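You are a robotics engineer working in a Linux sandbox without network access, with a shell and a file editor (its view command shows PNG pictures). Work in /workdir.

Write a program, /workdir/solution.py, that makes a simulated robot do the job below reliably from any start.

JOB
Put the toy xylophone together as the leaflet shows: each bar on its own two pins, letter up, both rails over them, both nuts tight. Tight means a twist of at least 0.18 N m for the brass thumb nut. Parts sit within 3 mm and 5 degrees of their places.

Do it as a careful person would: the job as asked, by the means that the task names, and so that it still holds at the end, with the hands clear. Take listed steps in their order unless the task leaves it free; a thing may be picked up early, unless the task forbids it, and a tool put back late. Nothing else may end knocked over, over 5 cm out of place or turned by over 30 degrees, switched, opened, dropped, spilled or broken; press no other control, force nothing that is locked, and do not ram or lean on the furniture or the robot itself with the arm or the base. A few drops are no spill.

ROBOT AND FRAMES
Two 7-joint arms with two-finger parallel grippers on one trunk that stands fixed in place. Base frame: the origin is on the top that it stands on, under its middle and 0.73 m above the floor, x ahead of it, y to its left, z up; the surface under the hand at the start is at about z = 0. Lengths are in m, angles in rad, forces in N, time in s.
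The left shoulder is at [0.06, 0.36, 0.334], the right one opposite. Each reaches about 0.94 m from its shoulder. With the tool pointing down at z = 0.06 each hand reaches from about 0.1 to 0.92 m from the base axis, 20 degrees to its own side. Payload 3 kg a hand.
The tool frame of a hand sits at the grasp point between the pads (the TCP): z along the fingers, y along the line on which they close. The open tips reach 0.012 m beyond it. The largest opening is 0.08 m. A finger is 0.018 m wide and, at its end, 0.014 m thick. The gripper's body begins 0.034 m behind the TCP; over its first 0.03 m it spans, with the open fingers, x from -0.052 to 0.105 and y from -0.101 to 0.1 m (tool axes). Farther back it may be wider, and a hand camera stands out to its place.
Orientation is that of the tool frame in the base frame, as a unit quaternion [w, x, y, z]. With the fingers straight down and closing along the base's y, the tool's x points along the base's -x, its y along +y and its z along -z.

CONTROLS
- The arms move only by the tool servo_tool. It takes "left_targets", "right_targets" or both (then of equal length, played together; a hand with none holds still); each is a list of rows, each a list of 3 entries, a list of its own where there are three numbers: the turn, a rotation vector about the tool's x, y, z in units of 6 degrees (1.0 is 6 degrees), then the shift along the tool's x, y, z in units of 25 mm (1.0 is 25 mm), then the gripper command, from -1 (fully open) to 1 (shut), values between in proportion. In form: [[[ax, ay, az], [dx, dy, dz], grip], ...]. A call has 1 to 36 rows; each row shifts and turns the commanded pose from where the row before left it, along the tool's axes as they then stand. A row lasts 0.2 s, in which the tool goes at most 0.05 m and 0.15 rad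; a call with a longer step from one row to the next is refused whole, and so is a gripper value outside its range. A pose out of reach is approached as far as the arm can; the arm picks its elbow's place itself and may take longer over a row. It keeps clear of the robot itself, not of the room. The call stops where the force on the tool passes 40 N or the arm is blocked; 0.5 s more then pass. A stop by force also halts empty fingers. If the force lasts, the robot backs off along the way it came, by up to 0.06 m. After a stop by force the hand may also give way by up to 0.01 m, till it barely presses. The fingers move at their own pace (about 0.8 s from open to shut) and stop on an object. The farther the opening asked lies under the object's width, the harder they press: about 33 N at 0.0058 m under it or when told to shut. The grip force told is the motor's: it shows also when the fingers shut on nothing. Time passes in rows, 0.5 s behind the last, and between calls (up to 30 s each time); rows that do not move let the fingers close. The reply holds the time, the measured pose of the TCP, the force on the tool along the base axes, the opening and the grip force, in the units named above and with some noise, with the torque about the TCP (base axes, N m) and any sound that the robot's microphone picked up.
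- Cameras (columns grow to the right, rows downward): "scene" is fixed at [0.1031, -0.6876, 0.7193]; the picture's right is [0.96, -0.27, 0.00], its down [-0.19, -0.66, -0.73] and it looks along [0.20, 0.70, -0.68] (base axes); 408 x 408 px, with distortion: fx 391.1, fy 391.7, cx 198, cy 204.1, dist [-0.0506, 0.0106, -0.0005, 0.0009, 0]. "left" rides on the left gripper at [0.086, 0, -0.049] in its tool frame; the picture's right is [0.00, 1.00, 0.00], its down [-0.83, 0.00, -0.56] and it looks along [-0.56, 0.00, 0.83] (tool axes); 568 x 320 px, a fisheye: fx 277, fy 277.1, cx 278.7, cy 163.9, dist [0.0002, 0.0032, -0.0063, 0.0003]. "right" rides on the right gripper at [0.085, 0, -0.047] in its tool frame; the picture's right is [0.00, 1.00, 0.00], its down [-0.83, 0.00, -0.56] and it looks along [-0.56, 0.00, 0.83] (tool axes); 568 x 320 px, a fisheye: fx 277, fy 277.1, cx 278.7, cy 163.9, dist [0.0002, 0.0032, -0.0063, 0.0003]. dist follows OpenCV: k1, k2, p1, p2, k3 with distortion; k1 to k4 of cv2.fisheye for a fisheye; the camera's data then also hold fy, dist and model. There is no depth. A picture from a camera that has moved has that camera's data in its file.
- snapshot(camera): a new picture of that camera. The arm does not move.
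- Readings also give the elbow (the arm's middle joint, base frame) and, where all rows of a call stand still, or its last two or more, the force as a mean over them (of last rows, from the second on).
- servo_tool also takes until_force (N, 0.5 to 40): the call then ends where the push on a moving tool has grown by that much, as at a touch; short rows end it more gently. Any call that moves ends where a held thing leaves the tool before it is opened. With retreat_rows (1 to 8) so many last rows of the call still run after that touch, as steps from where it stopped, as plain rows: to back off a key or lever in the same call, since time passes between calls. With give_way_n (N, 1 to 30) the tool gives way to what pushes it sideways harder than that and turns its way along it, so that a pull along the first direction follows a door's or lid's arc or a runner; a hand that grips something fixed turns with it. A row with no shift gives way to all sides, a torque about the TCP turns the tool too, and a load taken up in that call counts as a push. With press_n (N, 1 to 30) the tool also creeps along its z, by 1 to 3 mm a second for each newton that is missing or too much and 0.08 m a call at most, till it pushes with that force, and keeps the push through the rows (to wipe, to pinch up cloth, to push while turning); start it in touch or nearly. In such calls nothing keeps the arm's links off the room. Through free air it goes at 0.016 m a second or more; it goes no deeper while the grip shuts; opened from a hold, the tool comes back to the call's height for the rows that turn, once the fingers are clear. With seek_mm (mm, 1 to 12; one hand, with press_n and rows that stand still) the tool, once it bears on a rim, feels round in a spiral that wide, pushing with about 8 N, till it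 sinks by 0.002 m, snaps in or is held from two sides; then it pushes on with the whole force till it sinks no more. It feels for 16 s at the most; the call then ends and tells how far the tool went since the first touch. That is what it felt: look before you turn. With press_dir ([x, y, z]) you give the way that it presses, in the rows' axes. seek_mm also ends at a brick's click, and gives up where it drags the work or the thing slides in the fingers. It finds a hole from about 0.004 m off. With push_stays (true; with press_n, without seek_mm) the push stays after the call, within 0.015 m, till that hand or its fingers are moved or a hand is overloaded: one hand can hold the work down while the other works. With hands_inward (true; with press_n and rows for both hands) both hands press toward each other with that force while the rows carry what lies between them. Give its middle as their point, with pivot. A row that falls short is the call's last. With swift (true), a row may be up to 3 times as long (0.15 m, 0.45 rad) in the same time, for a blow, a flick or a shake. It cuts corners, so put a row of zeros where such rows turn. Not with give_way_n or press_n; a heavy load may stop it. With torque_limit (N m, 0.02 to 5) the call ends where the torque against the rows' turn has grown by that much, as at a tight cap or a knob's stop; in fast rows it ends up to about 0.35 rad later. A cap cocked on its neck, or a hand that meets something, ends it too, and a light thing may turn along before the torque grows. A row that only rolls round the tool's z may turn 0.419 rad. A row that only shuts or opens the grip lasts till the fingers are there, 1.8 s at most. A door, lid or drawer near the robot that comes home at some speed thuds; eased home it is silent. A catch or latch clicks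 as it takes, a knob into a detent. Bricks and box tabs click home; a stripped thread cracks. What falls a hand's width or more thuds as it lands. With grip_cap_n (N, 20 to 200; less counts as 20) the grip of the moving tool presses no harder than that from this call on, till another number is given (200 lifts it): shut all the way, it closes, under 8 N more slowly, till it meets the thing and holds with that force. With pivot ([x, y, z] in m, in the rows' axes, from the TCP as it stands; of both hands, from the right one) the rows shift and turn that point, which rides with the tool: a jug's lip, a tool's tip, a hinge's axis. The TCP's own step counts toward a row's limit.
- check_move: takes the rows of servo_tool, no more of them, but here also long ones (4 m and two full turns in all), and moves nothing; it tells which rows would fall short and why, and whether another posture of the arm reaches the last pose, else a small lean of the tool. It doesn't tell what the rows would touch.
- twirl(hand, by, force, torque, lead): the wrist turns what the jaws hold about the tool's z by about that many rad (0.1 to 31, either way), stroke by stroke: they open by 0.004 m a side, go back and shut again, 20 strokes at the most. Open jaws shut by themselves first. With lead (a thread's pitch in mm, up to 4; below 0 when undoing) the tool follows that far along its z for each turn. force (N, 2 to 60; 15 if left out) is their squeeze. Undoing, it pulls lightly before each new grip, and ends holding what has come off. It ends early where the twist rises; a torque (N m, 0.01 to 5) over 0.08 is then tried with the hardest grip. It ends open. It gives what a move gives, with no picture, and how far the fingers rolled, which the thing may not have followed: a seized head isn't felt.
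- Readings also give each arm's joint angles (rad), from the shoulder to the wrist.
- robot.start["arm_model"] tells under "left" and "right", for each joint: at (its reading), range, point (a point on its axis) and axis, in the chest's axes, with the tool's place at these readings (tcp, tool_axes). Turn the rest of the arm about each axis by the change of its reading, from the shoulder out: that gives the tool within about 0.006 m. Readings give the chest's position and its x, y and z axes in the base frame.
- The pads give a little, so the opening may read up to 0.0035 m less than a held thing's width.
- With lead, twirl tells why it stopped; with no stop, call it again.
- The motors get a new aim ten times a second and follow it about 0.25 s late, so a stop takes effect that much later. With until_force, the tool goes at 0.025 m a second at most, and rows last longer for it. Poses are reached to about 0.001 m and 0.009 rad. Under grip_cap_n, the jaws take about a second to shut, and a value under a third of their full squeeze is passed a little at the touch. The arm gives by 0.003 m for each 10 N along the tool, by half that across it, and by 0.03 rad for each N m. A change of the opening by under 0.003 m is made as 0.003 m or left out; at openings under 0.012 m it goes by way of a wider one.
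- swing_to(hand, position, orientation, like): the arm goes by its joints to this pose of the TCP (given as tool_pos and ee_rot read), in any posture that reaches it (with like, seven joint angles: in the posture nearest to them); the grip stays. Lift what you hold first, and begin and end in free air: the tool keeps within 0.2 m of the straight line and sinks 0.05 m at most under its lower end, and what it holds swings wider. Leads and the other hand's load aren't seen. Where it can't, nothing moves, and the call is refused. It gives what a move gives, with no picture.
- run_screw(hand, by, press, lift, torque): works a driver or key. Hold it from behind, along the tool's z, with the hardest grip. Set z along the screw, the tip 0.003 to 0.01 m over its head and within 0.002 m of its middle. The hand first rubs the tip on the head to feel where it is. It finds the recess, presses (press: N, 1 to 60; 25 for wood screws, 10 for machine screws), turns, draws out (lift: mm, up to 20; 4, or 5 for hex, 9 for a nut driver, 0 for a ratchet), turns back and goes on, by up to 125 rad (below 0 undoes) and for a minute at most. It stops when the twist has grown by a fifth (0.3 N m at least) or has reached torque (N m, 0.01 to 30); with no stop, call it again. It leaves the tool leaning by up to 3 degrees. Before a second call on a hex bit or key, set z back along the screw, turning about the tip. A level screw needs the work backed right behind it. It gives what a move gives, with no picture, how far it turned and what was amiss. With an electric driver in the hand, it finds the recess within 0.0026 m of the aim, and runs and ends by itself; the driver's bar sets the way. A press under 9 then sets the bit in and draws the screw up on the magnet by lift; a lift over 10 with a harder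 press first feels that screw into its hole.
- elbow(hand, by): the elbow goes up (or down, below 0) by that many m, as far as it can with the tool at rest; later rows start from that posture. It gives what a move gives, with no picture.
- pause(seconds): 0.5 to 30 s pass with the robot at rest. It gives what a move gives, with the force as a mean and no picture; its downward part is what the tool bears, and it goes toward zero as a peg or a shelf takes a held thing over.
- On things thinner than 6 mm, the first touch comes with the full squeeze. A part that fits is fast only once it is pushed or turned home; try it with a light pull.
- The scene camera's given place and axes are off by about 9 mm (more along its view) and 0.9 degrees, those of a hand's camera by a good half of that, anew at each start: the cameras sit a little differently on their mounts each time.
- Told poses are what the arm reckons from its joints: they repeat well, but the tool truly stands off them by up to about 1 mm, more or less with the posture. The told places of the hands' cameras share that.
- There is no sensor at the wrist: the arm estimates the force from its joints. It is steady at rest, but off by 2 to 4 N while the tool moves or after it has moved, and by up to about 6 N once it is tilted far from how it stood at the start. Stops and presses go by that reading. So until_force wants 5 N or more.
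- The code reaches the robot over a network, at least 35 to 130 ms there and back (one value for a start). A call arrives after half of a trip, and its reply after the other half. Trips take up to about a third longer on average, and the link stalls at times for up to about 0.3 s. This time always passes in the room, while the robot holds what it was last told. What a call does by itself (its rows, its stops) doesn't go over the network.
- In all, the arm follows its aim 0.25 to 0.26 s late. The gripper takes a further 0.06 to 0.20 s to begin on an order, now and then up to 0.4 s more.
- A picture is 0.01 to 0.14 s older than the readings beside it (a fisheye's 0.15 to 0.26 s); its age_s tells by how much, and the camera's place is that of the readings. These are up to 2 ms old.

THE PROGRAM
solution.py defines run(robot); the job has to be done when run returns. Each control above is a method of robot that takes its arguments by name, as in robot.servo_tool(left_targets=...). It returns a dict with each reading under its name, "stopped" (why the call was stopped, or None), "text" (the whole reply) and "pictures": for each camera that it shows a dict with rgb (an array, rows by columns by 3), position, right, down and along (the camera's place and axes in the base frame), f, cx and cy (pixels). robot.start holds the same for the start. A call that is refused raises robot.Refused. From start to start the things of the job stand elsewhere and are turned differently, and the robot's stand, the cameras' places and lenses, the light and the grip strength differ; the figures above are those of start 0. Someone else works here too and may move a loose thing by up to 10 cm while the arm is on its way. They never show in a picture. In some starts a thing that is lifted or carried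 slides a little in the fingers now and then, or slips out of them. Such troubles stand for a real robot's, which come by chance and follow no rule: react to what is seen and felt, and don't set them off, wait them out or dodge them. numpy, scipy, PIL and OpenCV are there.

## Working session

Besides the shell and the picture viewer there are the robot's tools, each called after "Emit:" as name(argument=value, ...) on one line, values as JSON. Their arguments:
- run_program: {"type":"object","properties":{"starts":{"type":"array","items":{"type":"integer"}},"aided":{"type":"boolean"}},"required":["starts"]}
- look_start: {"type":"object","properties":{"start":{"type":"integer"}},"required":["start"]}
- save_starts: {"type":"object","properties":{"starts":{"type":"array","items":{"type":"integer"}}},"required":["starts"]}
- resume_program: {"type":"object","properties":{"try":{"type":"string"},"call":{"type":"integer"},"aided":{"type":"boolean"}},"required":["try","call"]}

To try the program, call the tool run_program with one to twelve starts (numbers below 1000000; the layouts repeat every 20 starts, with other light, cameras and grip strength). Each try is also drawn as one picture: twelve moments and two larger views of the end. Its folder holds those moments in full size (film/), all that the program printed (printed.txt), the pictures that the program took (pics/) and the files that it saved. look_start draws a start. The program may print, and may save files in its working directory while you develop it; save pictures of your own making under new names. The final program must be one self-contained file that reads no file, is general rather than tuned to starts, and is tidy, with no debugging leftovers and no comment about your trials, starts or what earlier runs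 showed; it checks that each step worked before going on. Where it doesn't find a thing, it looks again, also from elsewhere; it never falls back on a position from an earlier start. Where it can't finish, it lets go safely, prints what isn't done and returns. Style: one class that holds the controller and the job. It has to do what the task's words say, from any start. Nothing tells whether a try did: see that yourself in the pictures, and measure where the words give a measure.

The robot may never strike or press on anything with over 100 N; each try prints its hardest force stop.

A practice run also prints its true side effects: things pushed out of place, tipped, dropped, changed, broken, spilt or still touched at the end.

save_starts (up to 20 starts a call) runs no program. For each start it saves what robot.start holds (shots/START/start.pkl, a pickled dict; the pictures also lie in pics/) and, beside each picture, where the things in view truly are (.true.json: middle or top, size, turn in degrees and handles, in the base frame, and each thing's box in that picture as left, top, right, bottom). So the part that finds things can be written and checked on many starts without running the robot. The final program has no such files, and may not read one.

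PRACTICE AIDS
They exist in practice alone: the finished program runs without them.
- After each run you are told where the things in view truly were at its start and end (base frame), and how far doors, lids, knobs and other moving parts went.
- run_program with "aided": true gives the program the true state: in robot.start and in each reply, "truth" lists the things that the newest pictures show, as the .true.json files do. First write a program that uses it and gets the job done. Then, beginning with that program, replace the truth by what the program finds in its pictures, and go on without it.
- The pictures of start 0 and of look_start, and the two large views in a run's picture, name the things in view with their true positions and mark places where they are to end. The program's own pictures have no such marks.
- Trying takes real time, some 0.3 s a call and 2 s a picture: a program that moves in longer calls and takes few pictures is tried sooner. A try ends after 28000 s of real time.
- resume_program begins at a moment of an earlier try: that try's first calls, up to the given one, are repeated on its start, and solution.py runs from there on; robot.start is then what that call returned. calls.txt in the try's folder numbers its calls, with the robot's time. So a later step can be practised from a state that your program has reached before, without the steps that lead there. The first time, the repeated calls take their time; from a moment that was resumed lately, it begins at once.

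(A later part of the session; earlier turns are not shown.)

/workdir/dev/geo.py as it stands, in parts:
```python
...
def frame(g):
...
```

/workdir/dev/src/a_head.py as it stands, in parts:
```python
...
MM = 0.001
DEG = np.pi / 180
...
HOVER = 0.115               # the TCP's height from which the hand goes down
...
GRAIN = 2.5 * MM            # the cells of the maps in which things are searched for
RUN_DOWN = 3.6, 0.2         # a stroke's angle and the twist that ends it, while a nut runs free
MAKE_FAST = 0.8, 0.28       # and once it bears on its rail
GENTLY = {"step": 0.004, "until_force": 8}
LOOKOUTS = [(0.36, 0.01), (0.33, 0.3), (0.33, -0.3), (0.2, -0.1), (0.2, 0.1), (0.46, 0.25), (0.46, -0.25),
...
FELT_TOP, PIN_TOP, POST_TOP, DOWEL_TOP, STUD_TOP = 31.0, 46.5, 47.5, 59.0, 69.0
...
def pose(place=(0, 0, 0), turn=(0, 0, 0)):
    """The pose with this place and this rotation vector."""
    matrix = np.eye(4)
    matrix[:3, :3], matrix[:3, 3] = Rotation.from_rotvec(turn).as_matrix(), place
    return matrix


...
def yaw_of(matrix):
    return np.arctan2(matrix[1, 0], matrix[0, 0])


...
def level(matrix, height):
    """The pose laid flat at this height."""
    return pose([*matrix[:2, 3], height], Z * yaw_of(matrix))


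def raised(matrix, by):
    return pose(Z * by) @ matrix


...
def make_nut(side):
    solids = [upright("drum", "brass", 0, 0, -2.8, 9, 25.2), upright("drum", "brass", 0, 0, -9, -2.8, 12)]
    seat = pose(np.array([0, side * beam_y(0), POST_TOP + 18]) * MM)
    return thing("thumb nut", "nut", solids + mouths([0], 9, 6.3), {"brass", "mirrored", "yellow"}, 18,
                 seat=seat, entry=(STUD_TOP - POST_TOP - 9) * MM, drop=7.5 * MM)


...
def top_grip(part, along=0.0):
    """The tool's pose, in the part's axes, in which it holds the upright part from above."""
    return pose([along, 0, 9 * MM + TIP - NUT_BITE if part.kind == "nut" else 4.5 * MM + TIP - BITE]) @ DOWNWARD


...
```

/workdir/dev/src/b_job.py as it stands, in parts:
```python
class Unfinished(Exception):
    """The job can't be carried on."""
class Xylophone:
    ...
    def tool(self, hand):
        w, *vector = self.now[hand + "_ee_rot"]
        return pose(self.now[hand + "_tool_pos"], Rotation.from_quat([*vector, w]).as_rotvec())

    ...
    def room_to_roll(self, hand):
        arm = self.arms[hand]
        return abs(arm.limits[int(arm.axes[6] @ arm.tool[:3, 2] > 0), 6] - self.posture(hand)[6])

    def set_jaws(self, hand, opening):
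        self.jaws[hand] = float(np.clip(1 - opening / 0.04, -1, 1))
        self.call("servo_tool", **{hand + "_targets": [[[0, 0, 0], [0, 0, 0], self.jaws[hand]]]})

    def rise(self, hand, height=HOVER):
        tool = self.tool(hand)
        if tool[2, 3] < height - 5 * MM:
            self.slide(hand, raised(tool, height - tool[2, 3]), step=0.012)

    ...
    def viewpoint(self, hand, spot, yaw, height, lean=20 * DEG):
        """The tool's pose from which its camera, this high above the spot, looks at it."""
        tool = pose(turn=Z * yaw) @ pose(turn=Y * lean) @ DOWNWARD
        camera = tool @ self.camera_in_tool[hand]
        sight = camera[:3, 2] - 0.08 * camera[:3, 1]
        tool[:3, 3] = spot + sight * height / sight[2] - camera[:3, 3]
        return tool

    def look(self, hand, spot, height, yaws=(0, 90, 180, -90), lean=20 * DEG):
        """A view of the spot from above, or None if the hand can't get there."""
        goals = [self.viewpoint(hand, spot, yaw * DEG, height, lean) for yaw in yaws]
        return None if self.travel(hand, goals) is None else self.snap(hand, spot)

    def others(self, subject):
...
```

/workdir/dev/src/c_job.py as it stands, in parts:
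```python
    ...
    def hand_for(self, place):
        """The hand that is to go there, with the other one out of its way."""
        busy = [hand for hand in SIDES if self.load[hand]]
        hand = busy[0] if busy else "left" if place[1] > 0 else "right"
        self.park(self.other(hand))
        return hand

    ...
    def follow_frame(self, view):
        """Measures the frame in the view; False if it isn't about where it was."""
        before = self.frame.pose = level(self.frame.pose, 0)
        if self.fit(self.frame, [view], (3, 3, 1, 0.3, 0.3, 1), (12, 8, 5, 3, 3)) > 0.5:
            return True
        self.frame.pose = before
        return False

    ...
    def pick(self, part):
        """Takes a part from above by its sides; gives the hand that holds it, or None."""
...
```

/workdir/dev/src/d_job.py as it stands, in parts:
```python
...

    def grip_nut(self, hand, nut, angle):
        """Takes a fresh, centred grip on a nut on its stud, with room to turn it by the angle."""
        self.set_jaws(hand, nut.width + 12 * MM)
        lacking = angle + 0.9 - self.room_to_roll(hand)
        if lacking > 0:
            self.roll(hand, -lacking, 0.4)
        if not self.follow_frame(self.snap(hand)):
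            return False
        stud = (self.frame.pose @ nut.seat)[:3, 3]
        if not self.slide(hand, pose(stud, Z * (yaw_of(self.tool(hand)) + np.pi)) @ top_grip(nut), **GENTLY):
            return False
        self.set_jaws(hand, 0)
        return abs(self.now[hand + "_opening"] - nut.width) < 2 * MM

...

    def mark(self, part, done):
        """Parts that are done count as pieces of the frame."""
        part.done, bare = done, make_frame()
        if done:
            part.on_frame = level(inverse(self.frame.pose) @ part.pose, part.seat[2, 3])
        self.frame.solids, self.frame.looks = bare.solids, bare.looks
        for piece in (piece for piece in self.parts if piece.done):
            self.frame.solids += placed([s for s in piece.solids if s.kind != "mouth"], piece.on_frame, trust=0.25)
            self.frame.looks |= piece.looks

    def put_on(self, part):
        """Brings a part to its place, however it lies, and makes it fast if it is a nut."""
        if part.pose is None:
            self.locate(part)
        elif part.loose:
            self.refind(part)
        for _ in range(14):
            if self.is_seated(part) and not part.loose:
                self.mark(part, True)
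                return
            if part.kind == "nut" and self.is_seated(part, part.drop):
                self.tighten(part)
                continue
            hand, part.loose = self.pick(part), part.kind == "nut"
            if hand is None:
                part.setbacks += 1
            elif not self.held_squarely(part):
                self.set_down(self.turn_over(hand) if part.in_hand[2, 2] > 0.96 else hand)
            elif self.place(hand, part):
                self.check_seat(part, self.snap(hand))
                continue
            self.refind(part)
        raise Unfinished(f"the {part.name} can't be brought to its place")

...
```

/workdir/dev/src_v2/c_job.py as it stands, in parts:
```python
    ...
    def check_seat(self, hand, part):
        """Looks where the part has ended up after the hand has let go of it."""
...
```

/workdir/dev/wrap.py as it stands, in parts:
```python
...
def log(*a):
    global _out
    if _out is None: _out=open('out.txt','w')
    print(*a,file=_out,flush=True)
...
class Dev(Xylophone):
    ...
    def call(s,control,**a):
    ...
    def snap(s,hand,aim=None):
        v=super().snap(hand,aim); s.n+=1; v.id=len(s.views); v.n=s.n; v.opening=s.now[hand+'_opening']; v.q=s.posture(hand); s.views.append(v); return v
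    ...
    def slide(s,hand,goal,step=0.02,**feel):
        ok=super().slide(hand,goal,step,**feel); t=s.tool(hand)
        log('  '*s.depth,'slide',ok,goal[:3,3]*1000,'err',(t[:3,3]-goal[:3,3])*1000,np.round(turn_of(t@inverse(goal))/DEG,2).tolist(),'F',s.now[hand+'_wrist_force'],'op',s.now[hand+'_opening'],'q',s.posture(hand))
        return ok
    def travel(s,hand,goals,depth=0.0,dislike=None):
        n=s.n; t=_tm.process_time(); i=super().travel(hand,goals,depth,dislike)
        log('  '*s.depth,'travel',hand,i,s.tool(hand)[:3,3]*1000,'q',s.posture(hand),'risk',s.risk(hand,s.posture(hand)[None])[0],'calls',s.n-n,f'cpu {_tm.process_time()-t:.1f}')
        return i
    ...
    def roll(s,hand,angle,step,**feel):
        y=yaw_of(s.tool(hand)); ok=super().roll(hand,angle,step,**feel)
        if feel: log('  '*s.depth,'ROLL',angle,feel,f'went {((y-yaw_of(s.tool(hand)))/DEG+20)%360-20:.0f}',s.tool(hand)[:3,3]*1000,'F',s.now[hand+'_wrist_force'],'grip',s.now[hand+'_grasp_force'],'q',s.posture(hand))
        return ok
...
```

```bash
cd /workdir/dev && cp -r src src_v3 && python3 - <<'E'
import re
def sub(f,a,b):
    s=open(f).read(); assert s.count(a)==1,(f,a,s.count(a)); open(f,'w').write(s.replace(a,b))
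A,B,C,D=['src/'+n for n in ('a_head.py','b_job.py','c_job.py','d_job.py')]
sub(A,'''RUN_DOWN = 3.6, 0.2         # a stroke's angle and the twist that ends it, while a nut runs free
MAKE_FAST = 0.8, 0.28       # and once it bears on its rail
''','''THREAD = 12 * np.pi         # how far a nut runs free from its stud's lead-in down to the rail
TIGHT = 0.22                # the twist that a nut has to stand, in N m
''')
sub(A,"seat=seat, entry=(STUD_TOP - POST_TOP - 9) * MM, drop=7.5 * MM)","seat=seat, entry=(STUD_TOP - POST_TOP - 9) * MM, drop=7.5 * MM, turned=0.0)")
sub(B,'''    def set_jaws(self, hand, opening):
        self.jaws[hand] = float(np.clip(1 - opening / 0.04, -1, 1))
        self.call("servo_tool", **{hand + "_targets": [[[0, 0, 0], [0, 0, 0], self.jaws[hand]]]})
''','''    def set_jaws(self, hand, opening, squeeze=200):
        self.jaws[hand] = float(np.clip(1 - opening / 0.04, -1, 1))
        self.call("servo_tool", **{hand + "_targets": [[[0, 0, 0], [0, 0, 0], self.jaws[hand]]]}, grip_cap_n=squeeze)
''')
sub(B,'''        goals = [self.viewpoint(hand, spot, yaw * DEG, height, lean) for yaw in yaws]
        return None if self.travel(hand, goals) is None else self.snap(hand, spot)
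''','''        for more in (0, -15, 15):
            goals = [self.viewpoint(hand, spot, yaw * DEG, height, lean + more * DEG) for yaw in yaws]
            if self.travel(hand, goals) is not None:
                return self.snap(hand, spot)
        return None
''')
s=open(D).read()
a=s.index('    def grip_nut('); b=s.index('    def mark(')
s=s[:a]+'''    def stroke(self, hand, nut, angle, **feel):
        """Grips a nut on its stud afresh and turns it; False if the fingers don't find it there.

        The hand bears down on it, so that the frame can't turn along. The squeeze is so light that
        the fingers slip round a tight nut and spare its thread.
        """
        self.set_jaws(hand, nut.width + 12 * MM)
        lacking = angle + 0.6 - self.room_to_roll(hand)
        if lacking > 0:
            self.roll(hand, -lacking, 0.4)
        grip = pose((self.frame.pose @ nut.seat)[:3, 3], Z * (yaw_of(self.tool(hand)) + np.pi)) @ top_grip(nut)
        if not self.slide(hand, grip, **GENTLY):
            return False
        self.set_jaws(hand, 0, squeeze=20)
        if abs(self.now[hand + "_opening"] - nut.width) > 2 * MM:
            return False
        self.slide(hand, raised(self.tool(hand), -2.5 * MM))
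        before = self.tool(hand)
        self.roll(hand, angle, min(0.2, angle / 10), **feel)
        nut.turned += (yaw_of(before) - yaw_of(self.tool(hand)) + 0.5) % (2 * np.pi) - 0.5
        return True

    def tighten(self, nut):
        """Screws a nut down its whole thread and on, till two strokes running end on their twist."""
        seat, firm = level(self.frame.pose, 0) @ nut.seat, 0
        hand, depth = self.hand_for(seat[:3, 3]), HOVER - (seat @ top_grip(nut))[2, 3]
        goals = [raised(seat @ pose(turn=Z * turn * DEG) @ top_grip(nut), depth) for turn in (0, 90, 180, 270)]
        if self.travel(hand, goals, depth) is None:
            raise Unfinished(f"the {nut.name} is out of reach on its stud")
        for _ in range(24 * self.follow_frame(self.snap(hand))):
            free = THREAD - nut.turned
            feel = {"torque_limit": TIGHT} if free < -0.8 else {}
            if firm == 2 or not self.stroke(hand, nut, np.clip(free - 0.4, 0.7, 4.2), **feel):
                break
            firm = firm + 1 if "torque" in (self.now["stopped"] or "") else 0
        nut.loose, nut.pose = firm < 2, self.frame.pose @ nut.seat
        self.set_jaws(hand, nut.width + 12 * MM)
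        self.rise(hand)
        self.check_seat(nut, self.snap(hand))

'''+s[b:]
open(D,'w').write(s)
sub(D,'''            hand, part.loose = self.pick(part), part.kind == "nut"
''','''            hand, part.loose, part.turned = self.pick(part), part.kind == "nut", 0.0
''')
sub('wrap.py',"        if feel: log('  '*s.depth,'ROLL'","        if angle>0: log('  '*s.depth,'ROLL'")
E
./mk.sh m6.py
```

```text
(no output)
```

Emit:
run_program(starts=[8,0,1,2,3,4,6,7], aided=true)

```text
start 8: the program ran to its end; ended at 1187 s after 813 calls; force stops 1, the hardest at 40 N; side effects: none; picture: runs/025_start8/film.png
truly, at the start (base frame, m): xylophone frame middle [0.275, 0.002, 0.035], turned -93.0 degrees; blue tone bar middle [0.292, 0.225, 0.021], turned -90.0 degrees; red tone bar middle [0.292, 0.275, 0.021], turned -90.0 degrees; pink tone bar middle [0.292, 0.325, 0.021], turned -90.0 degrees; yellow tone bar middle [0.292, 0.375, 0.021], turned -90.0 degrees; keeper rail middle [0.35, 0.425, 0.021], turned 0.0 degrees; green tone bar middle [0.293, -0.222, 0.021], turned -91.0 degrees; purple tone bar middle [0.291, -0.272, 0.021], turned -91.0 degrees; orange tone bar middle [0.29, -0.322, 0.021], turned -91.0 degrees; teal tone bar middle [0.289, -0.372, 0.021], turned -91.0 degrees; keeper rail middle [0.345, -0.423, 0.021], turned -1.0 degrees; brass thumb nut middle [0.479, 0.311, 0.017], turned -45.0 degrees; brass thumb nut middle [0.504, -0.244, 0.011], turned 160.0 degrees; xylophone leaflet middle [0.604, 0.001, 0.133], turned -90.0 degrees; pale parts board middle [0.343, -0.323, 0.01], turned -91.0 degrees
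truly, at the end (base frame, m): xylophone frame middle [0.274, 0.001, 0.035], turned -94.0 degrees; blue tone bar middle [0.271, -0.053, 0.036], turned -94.0 degrees; red tone bar middle [0.283, 0.12, 0.036], turned -94.0 degrees; pink tone bar middle [0.266, -0.119, 0.036], turned -94.0 degrees; yellow tone bar middle [0.278, 0.054, 0.036], turned -94.0 degrees; keeper rail middle [0.24, 0.003, 0.052], turned -91.0 degrees; green tone bar middle [0.276, 0.021, 0.036], turned -94.0 degrees; purple tone bar middle [0.269, -0.086, 0.036], turned -94.0 degrees; orange tone bar middle [0.281, 0.087, 0.036], turned -94.0 degrees; teal tone bar middle [0.273, -0.02, 0.036], turned -94.0 degrees; keeper rail middle [0.309, -0.002, 0.052], turned -97.0 degrees; brass thumb nut middle [0.24, 0.003, 0.066], turned -117.0 degrees; brass thumb nut middle [0.309, -0.002, 0.066], turned 71.0 degrees; buggy wing middle [0.45, 0.6, 0.043], turned -90.0 degrees; dark parts board middle [0.345, 0.325, 0.01], turned -90.0 degrees; pale parts board middle [0.341, -0.323, 0.01], turned -91.0 degrees
done: ['red', 'orange', 'yellow', 'green', 'teal', 'blue', 'purple', 'pink', 'keeper', 'keeper', 'thumb', 'thumb'] t 1187.3 calls 813 pics 119 cpu 140

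start 0: the program ran to its end; ended at 1078 s after 760 calls; force stops 0; side effects: none; picture: runs/025_start0/film.png
truly, at the start (base frame, m): xylophone frame middle [0.266, 0.02, 0.035], turned 6.0 degrees; blue tone bar middle [0.293, 0.275, 0.021], turned -90.0 degrees; red tone bar middle [0.293, 0.325, 0.021], turned -90.0 degrees; pink tone bar middle [0.293, 0.375, 0.021], turned -90.0 degrees; yellow tone bar middle [0.293, 0.425, 0.021], turned -90.0 degrees; keeper rail middle [0.35, 0.475, 0.021], turned 0.0 degrees; green tone bar middle [0.287, -0.162, 0.021], turned -94.0 degrees; purple tone bar middle [0.284, -0.212, 0.021], turned -94.0 degrees; orange tone bar middle [0.281, -0.262, 0.021], turned -94.0 degrees; teal tone bar middle [0.278, -0.312, 0.021], turned -94.0 degrees; keeper rail middle [0.332, -0.365, 0.021], turned -4.0 degrees; brass thumb nut middle [0.453, 0.306, 0.017], turned 60.0 degrees; brass thumb nut middle [0.496, -0.284, 0.009], turned 113.0 degrees; xylophone leaflet middle [0.615, 0.043, 0.133], turned -89.0 degrees; pale parts board middle [0.333, -0.265, 0.01], turned -94.0 degrees; window sash middle [0.852, 0.007, 0.685], turned to 0.0 degrees (shut 0.0, open 80.0)
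truly, at the end (base frame, m): xylophone frame middle [0.265, 0.02, 0.035], turned 6.0 degrees; blue tone bar middle [0.318, 0.025, 0.036], turned 6.0 degrees; red tone bar middle [0.146, 0.007, 0.036], turned 6.0 degrees; pink tone bar middle [0.384, 0.032, 0.036], turned 6.0 degrees; yellow tone bar middle [0.212, 0.014, 0.036], turned 6.0 degrees; keeper rail middle [0.269, -0.014, 0.052], turned 9.0 degrees; green tone bar middle [0.245, 0.018, 0.036], turned 6.0 degrees; purple tone bar middle [0.351, 0.029, 0.036], turned 6.0 degrees; orange tone bar middle [0.179, 0.011, 0.036], turned 6.0 degrees; teal tone bar middle [0.285, 0.022, 0.036], turned 6.0 degrees; keeper rail middle [0.261, 0.054, 0.052], turned -177.0 degrees; brass thumb nut middle [0.269, -0.015, 0.066], turned -14.0 degrees; brass thumb nut middle [0.262, 0.054, 0.066], turned 131.0 degrees; dark parts board middle [0.345, 0.375, 0.01], turned -90.0 degrees; buggy wing middle [0.45, 0.65, 0.043], turned -90.0 degrees; pale parts board middle [0.333, -0.265, 0.01], turned -94.0 degrees
truly, parts that move: window sash turns from 0 (shut) to 80 (open) degrees: 0 at the start, 0 to 0 on the way, 0 at the end
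done: ['red', 'orange', 'yellow', 'green', 'teal', 'blue', 'purple', 'pink', 'keeper', 'keeper', 'thumb', 'thumb'] t 1078.2 calls 760 pics 112 cpu 99

start 1: the program ran to its end; ended at 2124 s after 1687 calls; force stops 0; side effects: none; picture: runs/025_start1/film.png
truly, at the start (base frame, m): xylophone frame middle [0.264, 0.009, 0.035], turned -88.0 degrees; blue tone bar middle [0.242, 0.225, 0.021], turned -90.0 degrees; red tone bar middle [0.242, 0.275, 0.021], turned -90.0 degrees; pink tone bar middle [0.242, 0.325, 0.021], turned -90.0 degrees; yellow tone bar middle [0.242, 0.375, 0.021], turned -90.0 degrees; keeper rail middle [0.3, 0.425, 0.021], turned 0.0 degrees; green tone bar middle [0.229, -0.195, 0.021], turned -89.0 degrees; purple tone bar middle [0.23, -0.245, 0.021], turned -89.0 degrees; orange tone bar middle [0.231, -0.295, 0.021], turned -89.0 degrees; teal tone bar middle [0.232, -0.345, 0.021], turned -89.0 degrees; keeper rail middle [0.291, -0.393, 0.021], turned 1.0 degrees; brass thumb nut middle [0.405, 0.32, 0.017], turned 151.0 degrees; brass thumb nut middle [0.348, -0.301, 0.017], turned 15.0 degrees; xylophone leaflet middle [0.573, -0.001, 0.133], turned -91.0 degrees; pale parts board middle [0.284, -0.294, 0.01], turned -89.0 degrees
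truly, at the end (base frame, m): xylophone frame middle [0.264, 0.01, 0.035], turned -89.0 degrees; blue tone bar middle [0.265, -0.044, 0.036], turned -88.0 degrees; red tone bar middle [0.261, 0.13, 0.036], turned -88.0 degrees; pink tone bar middle [0.267, -0.11, 0.036], turned -88.0 degrees; yellow tone bar middle [0.263, 0.063, 0.036], turned -89.0 degrees; keeper rail middle [0.23, 0.01, 0.053], turned -85.0 degrees; green tone bar middle [0.264, 0.031, 0.036], turned -88.0 degrees; purple tone bar middle [0.266, -0.076, 0.036], turned -89.0 degrees; orange tone bar middle [0.261, 0.097, 0.036], turned -90.0 degrees; teal tone bar middle [0.265, -0.01, 0.036], turned -89.0 degrees; keeper rail middle [0.292, -0.394, 0.021], turned 1.0 degrees; brass thumb nut middle [0.405, 0.32, 0.017], turned 151.0 degrees; brass thumb nut middle [0.348, -0.301, 0.017], turned 15.0 degrees; buggy wing middle [0.4, 0.6, 0.043], turned -90.0 degrees; buggy aerial middle [0.4, 0.655, 0.058], turned -90.0 degrees; dark parts board middle [0.295, 0.325, 0.01], turned -90.0 degrees
truly, parts that move: window sash turns from 0 (shut) to 80 (open) degrees: 0 at the start, 0 to 0 on the way, 0 at the end
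STOPPED the keeper rail is nowhere to be seen
done: ['red', 'orange', 'yellow', 'green', 'teal', 'blue', 'purple', 'pink', 'keeper'] t 2123.9 calls 1687 pics 172 cpu 310

start 2: the program ran to its end; ended at 1078 s after 751 calls; force stops 0; side effects: none; picture: runs/025_start2/film.png
truly, at the start (base frame, m): xylophone frame middle [0.283, 0.027, 0.035], turned -90.0 degrees; blue tone bar middle [0.293, 0.225, 0.021], turned -90.0 degrees; red tone bar middle [0.293, 0.275, 0.021], turned -90.0 degrees; pink tone bar middle [0.293, 0.325, 0.021], turned -90.0 degrees; yellow tone bar middle [0.293, 0.375, 0.021], turned -90.0 degrees; keeper rail middle [0.35, 0.425, 0.021], turned 0.0 degrees; green tone bar middle [0.293, -0.205, 0.021], turned -90.0 degrees; purple tone bar middle [0.293, -0.255, 0.021], turned -90.0 degrees; orange tone bar middle [0.293, -0.305, 0.021], turned -90.0 degrees; teal tone bar middle [0.293, -0.355, 0.021], turned -90.0 degrees; keeper rail middle [0.35, -0.405, 0.021], turned 0.0 degrees; brass thumb nut middle [0.474, 0.254, 0.017], turned -116.0 degrees; brass thumb nut middle [0.409, -0.36, 0.017], turned -148.0 degrees; xylophone leaflet middle [0.615, 0.045, 0.133], turned -88.0 degrees; pale parts board middle [0.345, -0.305, 0.01], turned -90.0 degrees
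truly, at the end (base frame, m): xylophone frame middle [0.283, 0.026, 0.035], turned -90.0 degrees; blue tone bar middle [0.284, -0.027, 0.036], turned -90.0 degrees; red tone bar middle [0.282, 0.146, 0.036], turned -90.0 degrees; pink tone bar middle [0.284, -0.093, 0.036], turned -90.0 degrees; yellow tone bar middle [0.283, 0.08, 0.036], turned -90.0 degrees; keeper rail middle [0.249, 0.026, 0.052], turned -87.0 degrees; green tone bar middle [0.284, 0.047, 0.036], turned -90.0 degrees; purple tone bar middle [0.283, -0.06, 0.036], turned -90.0 degrees; orange tone bar middle [0.283, 0.112, 0.036], turned -90.0 degrees; teal tone bar middle [0.283, 0.006, 0.036], turned -90.0 degrees; keeper rail middle [0.318, 0.027, 0.052], turned 87.0 degrees; brass thumb nut middle [0.248, 0.026, 0.066], turned 166.0 degrees; brass thumb nut middle [0.318, 0.027, 0.066], turned -79.0 degrees; buggy wing middle [0.45, 0.6, 0.043], turned -90.0 degrees; dark parts board middle [0.345, 0.325, 0.01], turned -90.0 degrees; pale parts board middle [0.345, -0.305, 0.01], turned -90.0 degrees
done: ['red', 'orange', 'yellow', 'green', 'teal', 'blue', 'purple', 'pink', 'keeper', 'keeper', 'thumb', 'thumb'] t 1078.1 calls 751 pics 109 cpu 95

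start 3: the program ran to its end; ended at 1098 s after 816 calls; force stops 0; side effects: none; picture: runs/025_start3/film.png
truly, at the start (base frame, m): xylophone frame middle [0.308, 0.008, 0.035], turned -104.0 degrees; blue tone bar middle [0.293, 0.225, 0.021], turned -90.0 degrees; red tone bar middle [0.293, 0.275, 0.021], turned -90.0 degrees; pink tone bar middle [0.293, 0.325, 0.021], turned -90.0 degrees; yellow tone bar middle [0.293, 0.375, 0.021], turned -90.0 degrees; keeper rail middle [0.35, 0.425, 0.021], turned 0.0 degrees; green tone bar middle [0.28, -0.21, 0.021], turned -91.0 degrees; purple tone bar middle [0.279, -0.26, 0.021], turned -91.0 degrees; orange tone bar middle [0.278, -0.31, 0.021], turned -91.0 degrees; teal tone bar middle [0.277, -0.36, 0.021], turned -91.0 degrees; keeper rail middle [0.334, -0.411, 0.021], turned -1.0 degrees; brass thumb nut middle [0.438, 0.335, 0.017], turned -107.0 degrees; brass thumb nut middle [0.399, -0.287, 0.017], turned -62.0 degrees; xylophone leaflet middle [0.603, -0.061, 0.133], turned -91.0 degrees; pale parts board middle [0.33, -0.311, 0.01], turned -91.0 degrees
truly, at the end (base frame, m): xylophone frame middle [0.309, 0.007, 0.035], turned -104.0 degrees; blue tone bar middle [0.296, -0.046, 0.036], turned -104.0 degrees; red tone bar middle [0.337, 0.123, 0.036], turned -103.0 degrees; pink tone bar middle [0.28, -0.11, 0.036], turned -104.0 degrees; yellow tone bar middle [0.321, 0.059, 0.036], turned -103.0 degrees; keeper rail middle [0.275, 0.015, 0.052], turned -100.0 degrees; green tone bar middle [0.314, 0.026, 0.036], turned -104.0 degrees; purple tone bar middle [0.289, -0.078, 0.036], turned -104.0 degrees; orange tone bar middle [0.329, 0.091, 0.036],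 turned -103.0 degrees; teal tone bar middle [0.304, -0.014, 0.036], turned -104.0 degrees; keeper rail middle [0.342, -0.001, 0.052], turned 73.0 degrees; brass thumb nut middle [0.275, 0.015, 0.066], turned -171.0 degrees; brass thumb nut middle [0.342, -0.001, 0.066], turned -34.0 degrees; buggy wing middle [0.45, 0.6, 0.043], turned -90.0 degrees; dark parts board middle [0.345, 0.325, 0.01], turned -90.0 degrees; pale parts board middle [0.33, -0.311, 0.01], turned -91.0 degrees
done: ['red', 'orange', 'yellow', 'green', 'teal', 'blue', 'purple', 'pink', 'keeper', 'keeper', 'thumb', 'thumb'] t 1097.5 calls 816 pics 116 cpu 107

start 4: the program ran to its end; ended at 1077 s after 765 calls; force stops 0; side effects: none; picture: runs/025_start4/film.png
truly, at the start (base frame, m): xylophone frame middle [0.352, 0.027, 0.035], turned -90.0 degrees; blue tone bar middle [0.293, 0.225, 0.021], turned -90.0 degrees; red tone bar middle [0.293, 0.275, 0.021], turned -90.0 degrees; pink tone bar middle [0.293, 0.325, 0.021], turned -90.0 degrees; yellow tone bar middle [0.293, 0.375, 0.021], turned -90.0 degrees; keeper rail middle [0.35, 0.425, 0.021], turned 0.0 degrees; green tone bar middle [0.282, -0.195, 0.021], turned -92.0 degrees; purple tone bar middle [0.28, -0.245, 0.021], turned -92.0 degrees; orange tone bar middle [0.278, -0.295, 0.021], turned -92.0 degrees; teal tone bar middle [0.276, -0.345, 0.021], turned -92.0 degrees; keeper rail middle [0.331, -0.398, 0.021], turned -2.0 degrees; brass thumb nut middle [0.451, 0.298, 0.017], turned 137.0 degrees; brass thumb nut middle [0.402, -0.236, 0.017], turned 137.0 degrees; xylophone leaflet middle [0.608, -0.048, 0.133], turned -88.0 degrees; pale parts board middle [0.33, -0.297, 0.01],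 turned -92.0 degrees; dark parts board middle [0.345, 0.325, 0.01], turned -90.0 degrees
truly, at the end (base frame, m): xylophone frame middle [0.352, 0.027, 0.035], turned -90.0 degrees; blue tone bar middle [0.352, -0.027, 0.036], turned -90.0 degrees; red tone bar middle [0.351, 0.147, 0.036], turned -90.0 degrees; pink tone bar middle [0.353, -0.092, 0.036], turned -89.0 degrees; yellow tone bar middle [0.352, 0.08, 0.036], turned -90.0 degrees; keeper rail middle [0.318, 0.027, 0.052], turned -86.0 degrees; green tone bar middle [0.353, 0.048, 0.036], turned -90.0 degrees; purple tone bar middle [0.353, -0.06, 0.036], turned -90.0 degrees; orange tone bar middle [0.351, 0.114, 0.036], turned -89.0 degrees; teal tone bar middle [0.352, 0.007, 0.036], turned -90.0 degrees; keeper rail middle [0.387, 0.027, 0.052], turned -93.0 degrees; brass thumb nut middle [0.317, 0.027, 0.066], turned 85.0 degrees; brass thumb nut middle [0.387, 0.027, 0.066], turned 114.0 degrees; buggy wing middle [0.45, 0.6, 0.043], turned -90.0 degrees; dark parts board middle [0.345, 0.325, 0.01], turned -90.0 degrees; buggy aerial middle [0.45, 0.655, 0.058], turned -90.0 degrees
done: ['red', 'orange', 'yellow', 'green', 'teal', 'blue', 'purple', 'pink', 'keeper', 'keeper', 'thumb', 'thumb'] t 1077.3 calls 765 pics 109 cpu 99

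start 6: the program ran to its end; ended at 1166 s after 814 calls; force stops 0; side effects: none; picture: runs/025_start6/film.png
truly, at the start (base frame, m): xylophone frame middle [0.356, 0.013, 0.035], turned 100.0 degrees; blue tone bar middle [0.292, 0.225, 0.021], turned -90.0 degrees; red tone bar middle [0.292, 0.275, 0.021], turned -90.0 degrees; pink tone bar middle [0.292, 0.325, 0.021], turned -90.0 degrees; yellow tone bar middle [0.292, 0.375, 0.021], turned -90.0 degrees; keeper rail middle [0.35, 0.425, 0.021], turned 0.0 degrees; green tone bar middle [0.277, -0.206, 0.021], turned -91.0 degrees; purple tone bar middle [0.276, -0.256, 0.021], turned -91.0 degrees; orange tone bar middle [0.276, -0.306, 0.021], turned -91.0 degrees; teal tone bar middle [0.275, -0.356, 0.021], turned -91.0 degrees; keeper rail middle [0.332, -0.407, 0.021], turned -1.0 degrees; brass thumb nut middle [0.5, 0.259, 0.011], turned -23.0 degrees; brass thumb nut middle [0.464, -0.287, 0.017], turned -32.0 degrees; xylophone leaflet middle [0.604, 0.015, 0.133], turned -90.0 degrees; pale parts board middle [0.328, -0.307, 0.01], turned -91.0 degrees; dark parts board middle [0.345, 0.325, 0.01], turned -90.0 degrees
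truly, at the end (base frame, m): xylophone frame middle [0.356, 0.012, 0.035], turned 100.0 degrees; blue tone bar middle [0.347, 0.064, 0.036], turned 100.0 degrees; red tone bar middle [0.377, -0.105, 0.036], turned 99.0 degrees; pink tone bar middle [0.334, 0.13, 0.036], turned 100.0 degrees; yellow tone bar middle [0.366, -0.041, 0.036], turned 100.0 degrees; keeper rail middle [0.39, 0.018, 0.052], turned 104.0 degrees; green tone bar middle [0.36, -0.009, 0.036], turned 100.0 degrees; purple tone bar middle [0.341, 0.098, 0.036], turned 100.0 degrees; orange tone bar middle [0.372, -0.073, 0.036], turned 100.0 degrees; teal tone bar middle [0.352, 0.033, 0.036], turned 100.0 degrees; keeper rail middle [0.322, 0.006, 0.052], turned 97.0 degrees; brass thumb nut middle [0.322, 0.006, 0.066], turned -54.0 degrees; brass thumb nut middle [0.39, 0.018, 0.066], turned -134.0 degrees; buggy wing middle [0.45, 0.6, 0.043], turned -90.0 degrees; dark parts board middle [0.345, 0.325, 0.01], turned -90.0 degrees; buggy aerial middle [0.45, 0.655, 0.058], turned -90.0 degrees
done: ['red', 'orange', 'yellow', 'green', 'teal', 'blue', 'purple', 'pink', 'keeper', 'keeper', 'thumb', 'thumb'] t 1166.3 calls 814 pics 118 cpu 135

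start 7: the program ran to its end; ended at 1297 s after 843 calls; force stops 0; side effects: none; picture: runs/025_start7/film.png
truly, at the start (base frame, m): xylophone frame middle [0.273, 0.063, 0.035], turned -85.0 degrees; blue tone bar middle [0.292, 0.275, 0.021], turned -90.0 degrees; red tone bar middle [0.292, 0.325, 0.021], turned -90.0 degrees; pink tone bar middle [0.292, 0.375, 0.021], turned -90.0 degrees; yellow tone bar middle [0.292, 0.425, 0.021], turned -90.0 degrees; keeper rail middle [0.35, 0.475, 0.021], turned 0.0 degrees; green tone bar middle [0.277, -0.17, 0.021], turned -87.0 degrees; purple tone bar middle [0.279, -0.22, 0.021], turned -87.0 degrees; orange tone bar middle [0.282, -0.27, 0.021], turned -87.0 degrees; teal tone bar middle [0.285, -0.32, 0.021], turned -87.0 degrees; keeper rail middle [0.345, -0.366, 0.021], turned 3.0 degrees; brass thumb nut middle [0.507, 0.328, 0.013], turned 95.0 degrees; brass thumb nut middle [0.408, -0.321, 0.017], turned 78.0 degrees; xylophone leaflet middle [0.614, 0.052, 0.133], turned -89.0 degrees
truly, at the end (base frame, m): xylophone frame middle [0.273, 0.063, 0.035], turned -85.0 degrees; blue tone bar middle [0.279, 0.01, 0.036], turned -85.0 degrees; red tone bar middle [0.262, 0.182, 0.036], turned -85.0 degrees; pink tone bar middle [0.284, -0.056, 0.036], turned -85.0 degrees; yellow tone bar middle [0.268, 0.116, 0.036], turned -85.0 degrees; keeper rail middle [0.239, 0.059, 0.052], turned -82.0 degrees; green tone bar middle [0.271, 0.084, 0.036], turned -84.0 degrees; purple tone bar middle [0.281, -0.024, 0.036], turned -85.0 degrees; orange tone bar middle [0.265, 0.15, 0.036], turned -85.0 degrees; teal tone bar middle [0.276, 0.042, 0.036], turned -84.0 degrees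; keeper rail middle [0.308, 0.067, 0.052], turned 92.0 degrees; brass thumb nut middle [0.238, 0.06, 0.066], turned -93.0 degrees; brass thumb nut middle [0.308, 0.066, 0.066], turned 120.0 degrees; dark parts board middle [0.347, 0.375, 0.01], turned -90.0 degrees; buggy wing middle [0.45, 0.65, 0.043], turned -90.0 degrees; pale parts board middle [0.335, -0.267, 0.01], turned -87.0 degrees
done: ['red', 'orange', 'yellow', 'green', 'teal', 'blue', 'purple', 'pink', 'keeper', 'keeper', 'thumb', 'thumb'] t 1296.6 calls 843 pics 127 cpu 143
```

```bash
cd /workdir/dev && cat > sum.sh <<'E'
#!/bin/bash
# compact outline of a run
grep -n "^>put_on\|^>inspect\|>pick\|<pick\|<place\|>set_down\|>turn_over\|<measure\|>locate\|STOP\|UNFIN\|REFUSED\|travel [a-z]* None\|>tighten\|Error\|NOTE" /workdir/runs/$1/out.txt | grep -v "NOTE head\|joints allow\|stops so far\|torque grew" | cut -c1-${2:-130}
E
chmod +x sum.sh; ./sum.sh 025_start1 | awk '{k=$0; sub(/^[0-9]*: */,"",k); sub(/\[.*/,"",k); if(k==p){n++} else {if(n>0)print "      x",n; n=0; print}; p=k}' | head -150
```

```text
1:>locate frame t=0.0 n=0
17:  >locate frame t=26.6 n=20
59:>put_on red bar t=117.5 n=76
60:  >pick red bar t=117.5 n=76
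69:  <pick left
87:  <place True
94:>put_on orange bar t=166.8 n=115
95:  >pick orange bar t=166.8 n=115
101:     NOTE right hand out of reach, approached as far as the arm can row 1 (row 1: the arm would meet the robot's body; short b
103:  <pick None
105:     travel right None [ 230.8 -295.9  112.2] q [ 1.5 -0.1 -1.   2.9  2.8 -0.4  0.8] risk [2.8] calls 0 cpu 0.5
      x 7
135:  <measure True
136:  >pick orange bar t=217.8 n=152
137:     travel right None [ 314.1 -256.6  190.7] q [ 0.8 -0.5 -0.4  2.9 -0.2  1.  -3. ] risk [0.7] calls 0 cpu 0.5
148:  <pick right
166:  <place True
173:>put_on yellow bar t=285.6 n=196
174:  >pick yellow bar t=285.6 n=196
180:     NOTE left hand out of reach, approached as far as the arm can row 1 (row 1: the arm would meet the robot's body; short by
182:  <pick None
184:     travel left None [241.3 375.5 113.4] q [ 1.  -0.1 -1.   2.9  2.8 -0.4  0.3] risk [2.9] calls 0 cpu 0.5
      x 5
216:  <measure True
217:  >pick yellow bar t=343.3 n=248
218:     travel left None [322.2 412.1 187.7] q [-0.7 -0.5  0.5  2.9  0.4  1.  -3.2] risk [0.8] calls 0 cpu 0.5
228:  <pick left
231:       STOP swing_to stopped (left hand): the held thing left the tool; the commanded pose is now the measured one
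232:       NOTE stopped (left hand) the held thing left the tool; the commanded pose is now the measured one
234:       travel left None [345.7 324.9 124. ] q [-1.4  0.3  1.7  2.7  2.3 -0.4 -1.3] risk [0.6] calls 1 cpu 1.1
236:  <place False
240:     travel left None [336.  282.9 163.5] q [-0.8 -1.2  1.3  3.   1.3  1.3  1.4] risk [1.5] calls 0 cpu 0.5
265:  <measure True
266:  >pick yellow bar t=431.2 n=303
276:  <pick left
294:  <place True
301:>put_on green bar t=487.1 n=350
302:  >pick green bar t=487.1 n=350
310:     STOP servo_tool stopped in row 4 (right hand): the held thing left the tool; the commanded pose is now the measured one
313:  <pick None
315:     travel right None [ 228.5 -194.4  114.4] q [-0.6  0.3  1.6  2.8  2.4 -0.5 -1.4] risk [1.3] calls 0 cpu 0.5
      x 4
344:  <measure True
345:  >pick green bar t=532.7 n=382
354:  <pick right
372:  <place True
379:>put_on teal bar t=577.8 n=416
380:  >pick teal bar t=577.8 n=416
381:     travel right None [265.   28.7 114.3] q [-0.6 -0.6  1.9  2.5  0.9  0.7  0.4] risk [0.1] calls 0 cpu 0.5
391:  <pick right
440:    >set_down right t=652.0 n=474
447:       STOP servo_tool stopped in row 9 (right hand): the force on the tool changed by as much as was asked; the commanded pos
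451:  <place False
477:  <measure True
478:  >pick teal bar t=703.7 n=511
488:  <pick left
506:  <place True
513:>put_on blue bar t=746.4 n=546
514:  >pick blue bar t=746.4 n=546
523:  <pick left
541:  <place True
548:>put_on purple bar t=787.7 n=580
549:  >pick purple bar t=787.7 n=580
558:  <pick right
576:  <place True
583:>put_on pink bar t=833.2 n=617
584:  >pick pink bar t=833.2 n=617
589:     NOTE left hand out of reach, approached as far as the arm can row 1 (row 1: the arm would meet the robot's body; short by
591:  <pick None
618:  <measure True
619:  >pick pink bar t=879.3 n=653
627:     travel left None [369.1 250.7 146.4] q [-1.5  0.3  2.   2.8  2.2 -0.2  1.2] risk [10.8] calls 50 cpu 4.0
637:  <pick left
655:  <place True
662:>inspect  t=981.5 n=741
722:>put_on keeper rail t=998.7 n=753
723:  >pick keeper rail t=998.7 n=753
732:  <pick left
750:  <place True
780:    <measure True
783:>put_on keeper rail t=1067.0 n=803
784:  >pick keeper rail t=1067.0 n=803
792:     STOP servo_tool stopped in row 5 (right hand): the held thing left the tool; the commanded pose is now the measured one
795:  <pick None
799:     travel right None [ 312.6 -444.1  225.1] q [-1.2 -1.3  1.   3.   1.   1.4 -3.1] risk [1.6] calls 0 cpu 0.4
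      x 2
832:  <measure False
833:  >locate keeper rail t=1188.2 n=907
840:       travel right None [ 315.4 -445.1  224.7] q [-1.3 -1.4  1.1  3.   1.1  1.5 -3.1] risk [1.4] calls 0 cpu 0.4
      x 2
873:    <measure False
880:       travel right None [ 314.8 -445.2  224.4] q [-1.3 -1.4  1.1  3.   1.1  1.5 -3.2] risk [1.4] calls 0 cpu 0.4
      x 2
913:    <measure False
920:       travel right None [ 314.4 -443.8  224.2] q [-1.3 -1.4  1.1  3.   1.1  1.5 -3.1] risk [1.5] calls 0 cpu 0.4
      x 2
954:    <measure False
961:       travel right None [ 314.9 -443.5  224.6] q [-1.1 -1.2  1.   3.   0.9  1.3 -3. ] risk [1.6] calls 0 cpu 0.4
      x 2
994:    <measure False
      x 3
1037:       travel right None [ 315.  -443.7  224.4] q [-1.2 -1.2  1.   3.   1.   1.3 -3.1] risk [1.5] calls 0 cpu 0.4
      x 2
1070:    <measure False
1077:       travel right None [ 314.9 -443.5  224.8] q [-1.2 -1.2  1.   3.   1.   1.3 -3. ] risk [1.5] calls 0 cpu 0.4
      x 2
1109:    <measure False
1116:       travel right None [ 315.5 -444.6  224.4] q [ 1.9  1.3 -2.1  3.   1.   1.4 -3.1] risk [1.5] calls 0 cpu 0.4
      x 2
1149:    <measure False
1156:       travel right None [ 315.7 -444.   224.1] q [-1.3 -1.4  1.1  3.   1.1  1.5 -3.1] risk [1.4] calls 0 cpu 0.4
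      x 2
1189:    <measure False
1202:UNFINISHED the keeper rail is nowhere to be seen
```

```bash
cd /workdir/dev && grep -n -B12 -A8 "passed its limit" ../runs/025_start8/out.txt | grep -v "TRUTH\|stops so far" | cut -c1-210; for s in 8 0 2 3 4 6 7; do echo "== $s: $(grep -h 'ROLL' ../runs/025_start$s/out.txt | sed 's/.*ROLL [0-9.]* {\(.*\)} went \([-0-9]*\).*/\1\2/; s/.torque_limit.: 0.22/T/' | tr '\n' ' ')"; done
```

```text
526-       fit#194 v83 frame 0.85 [274.6   0.5   0.2] r[  0.    0.  -93.5] d [0.5 0.4 0.2] r[ 0.  0. -0.] 
527-       slide True [240.2   2.3 104.1] err [-0.6 -0.1  0.1] [-0.29, 0.02, -0.3] F [1.5, -1.5, -1.3] op 0.0254 q [-0.5 -0.5  1.8  2.6  1.   0.6 -1. ]
529-       fit#195 v84 thumb nut 0.88 [239.1   2.4  93.4] r[  0.3   0.1 146.2] d [-0.1  0.1 -0.1] r[-0.1 -0.3 -0. ] 
530-       fit#196 v84 frame 0.80 [274.6   0.5   0.1] r[  0.   -0.  -93.5] d [ 0.  -0.   0.1] r[ 0.  0. -0.] 
531-       slide True [240.1   2.5  95. ] err [ 0.4  0.4 -0.7] [0.25, -0.11, 0.28] F [-0.8, -1.7, 0.1] op 0.0254 q [-0.6 -0.6  1.9  2.6  1.1  0.6 -1. ]
533-       fit#197 v85 thumb nut 0.87 [240.4   2.8  83.5] r[ -0.4  -0.4 146.8] d [-0.3 -0.  -0.1] r[-0.1  0.2 -0. ] 
534-       fit#198 v85 frame 0.79 [274.8   0.7   0.1] r[  0.   -0.  -93.5] d [-0.2  0.1  0.1] r[0. 0. 0.] 
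535-       slide True [240.1   2.8  91.6] err [ 0.1 -0.2  0.4] [0.12, 0.17, -0.32] F [0.7, -1.1, -1.4] op 0.0254 q [-0.6 -0.5  1.9  2.6  1.1  0.6 -1. ]
536-     STOP servo_tool stopped in row 3 (left hand): the force on the tool changed by as much as was asked; the commanded pose now li
537-     slide False [240.1   2.8  84.1] err [-0.3 -0.1  5.1] [0.12, 0.17, -0.32] F [-1.3, -1.1, 0.6] op 0.025 q [-0.6 -0.5  1.9  2.6  1.1  0.6 -1. ]
538:     STOP servo_tool stopped in row 5 (left hand): the force on the tool passed its limit at 40 N (the readings are from after the 
539-     NOTE the left tool went since the first touch [0.001, 0.0006, -0.0019]
540-     slide True [241.4   2.8 115. ] err [ 0.3  0.9 -0.7] [-0.0, -0.0, -0.07] F [0.9, -1.5, -1.8] op 0.0319 q [-0.5 -0.5  1.7  2.7  1.   0.6 -1. ]
541-  <place True
543-  >check_seat thumb nut  t=664.9 n=492
544-     fit#199 v86 frame 0.84 [275.7   1.2   0.5] r[ -0.   -0.  -93.7] d [-0.6  0.8  0.5] r[ 0.  -0.  -0.2] 
545-     fit#200 v86 thumb nut 0.85 [241.    2.3  70.6] r[ -0.   -0.  -93.7] d [1.2 0.1 4.7] r[-0. -0.  0.] 
546-  <check_seat None
== 8: 240 240 240 240 240 241 241 241 213 40 40 T3 T8 240 241 241 241 241 241 241 241 212 40 40 T1 T0 
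== 0: 240 241 241 241 241 241 241 241 211 40 40 T7 T11 241 240 241 240 241 240 241 240 213 40 39 T13 T13 
== 2: 240 241 241 240 241 241 241 241 212 40 40 T2 T2 241 241 241 240 241 241 241 241 212 40 40 T3 T40 T4 T36 
== 3: 241 241 240 240 241 241 241 240 212 40 40 T11 T12 240 241 240 240 241 241 240 241 213 39 39 T9 T9 
== 4: 241 241 241 241 241 241 241 241 211 39 40 T19 T4 240 241 241 241 241 241 241 241 211 40 40 T27 T4 
== 6: 241 241 241 241 241 241 241 240 212 40 40 T1 T1 241 241 240 240 240 241 241 240 213 40 40 T10 T10 
== 7: 241 241 240 241 240 241 241 241 212 40 39 T2 T1 241 240 241 240 241 241 240 241 212 40 40 T3 T6 
```

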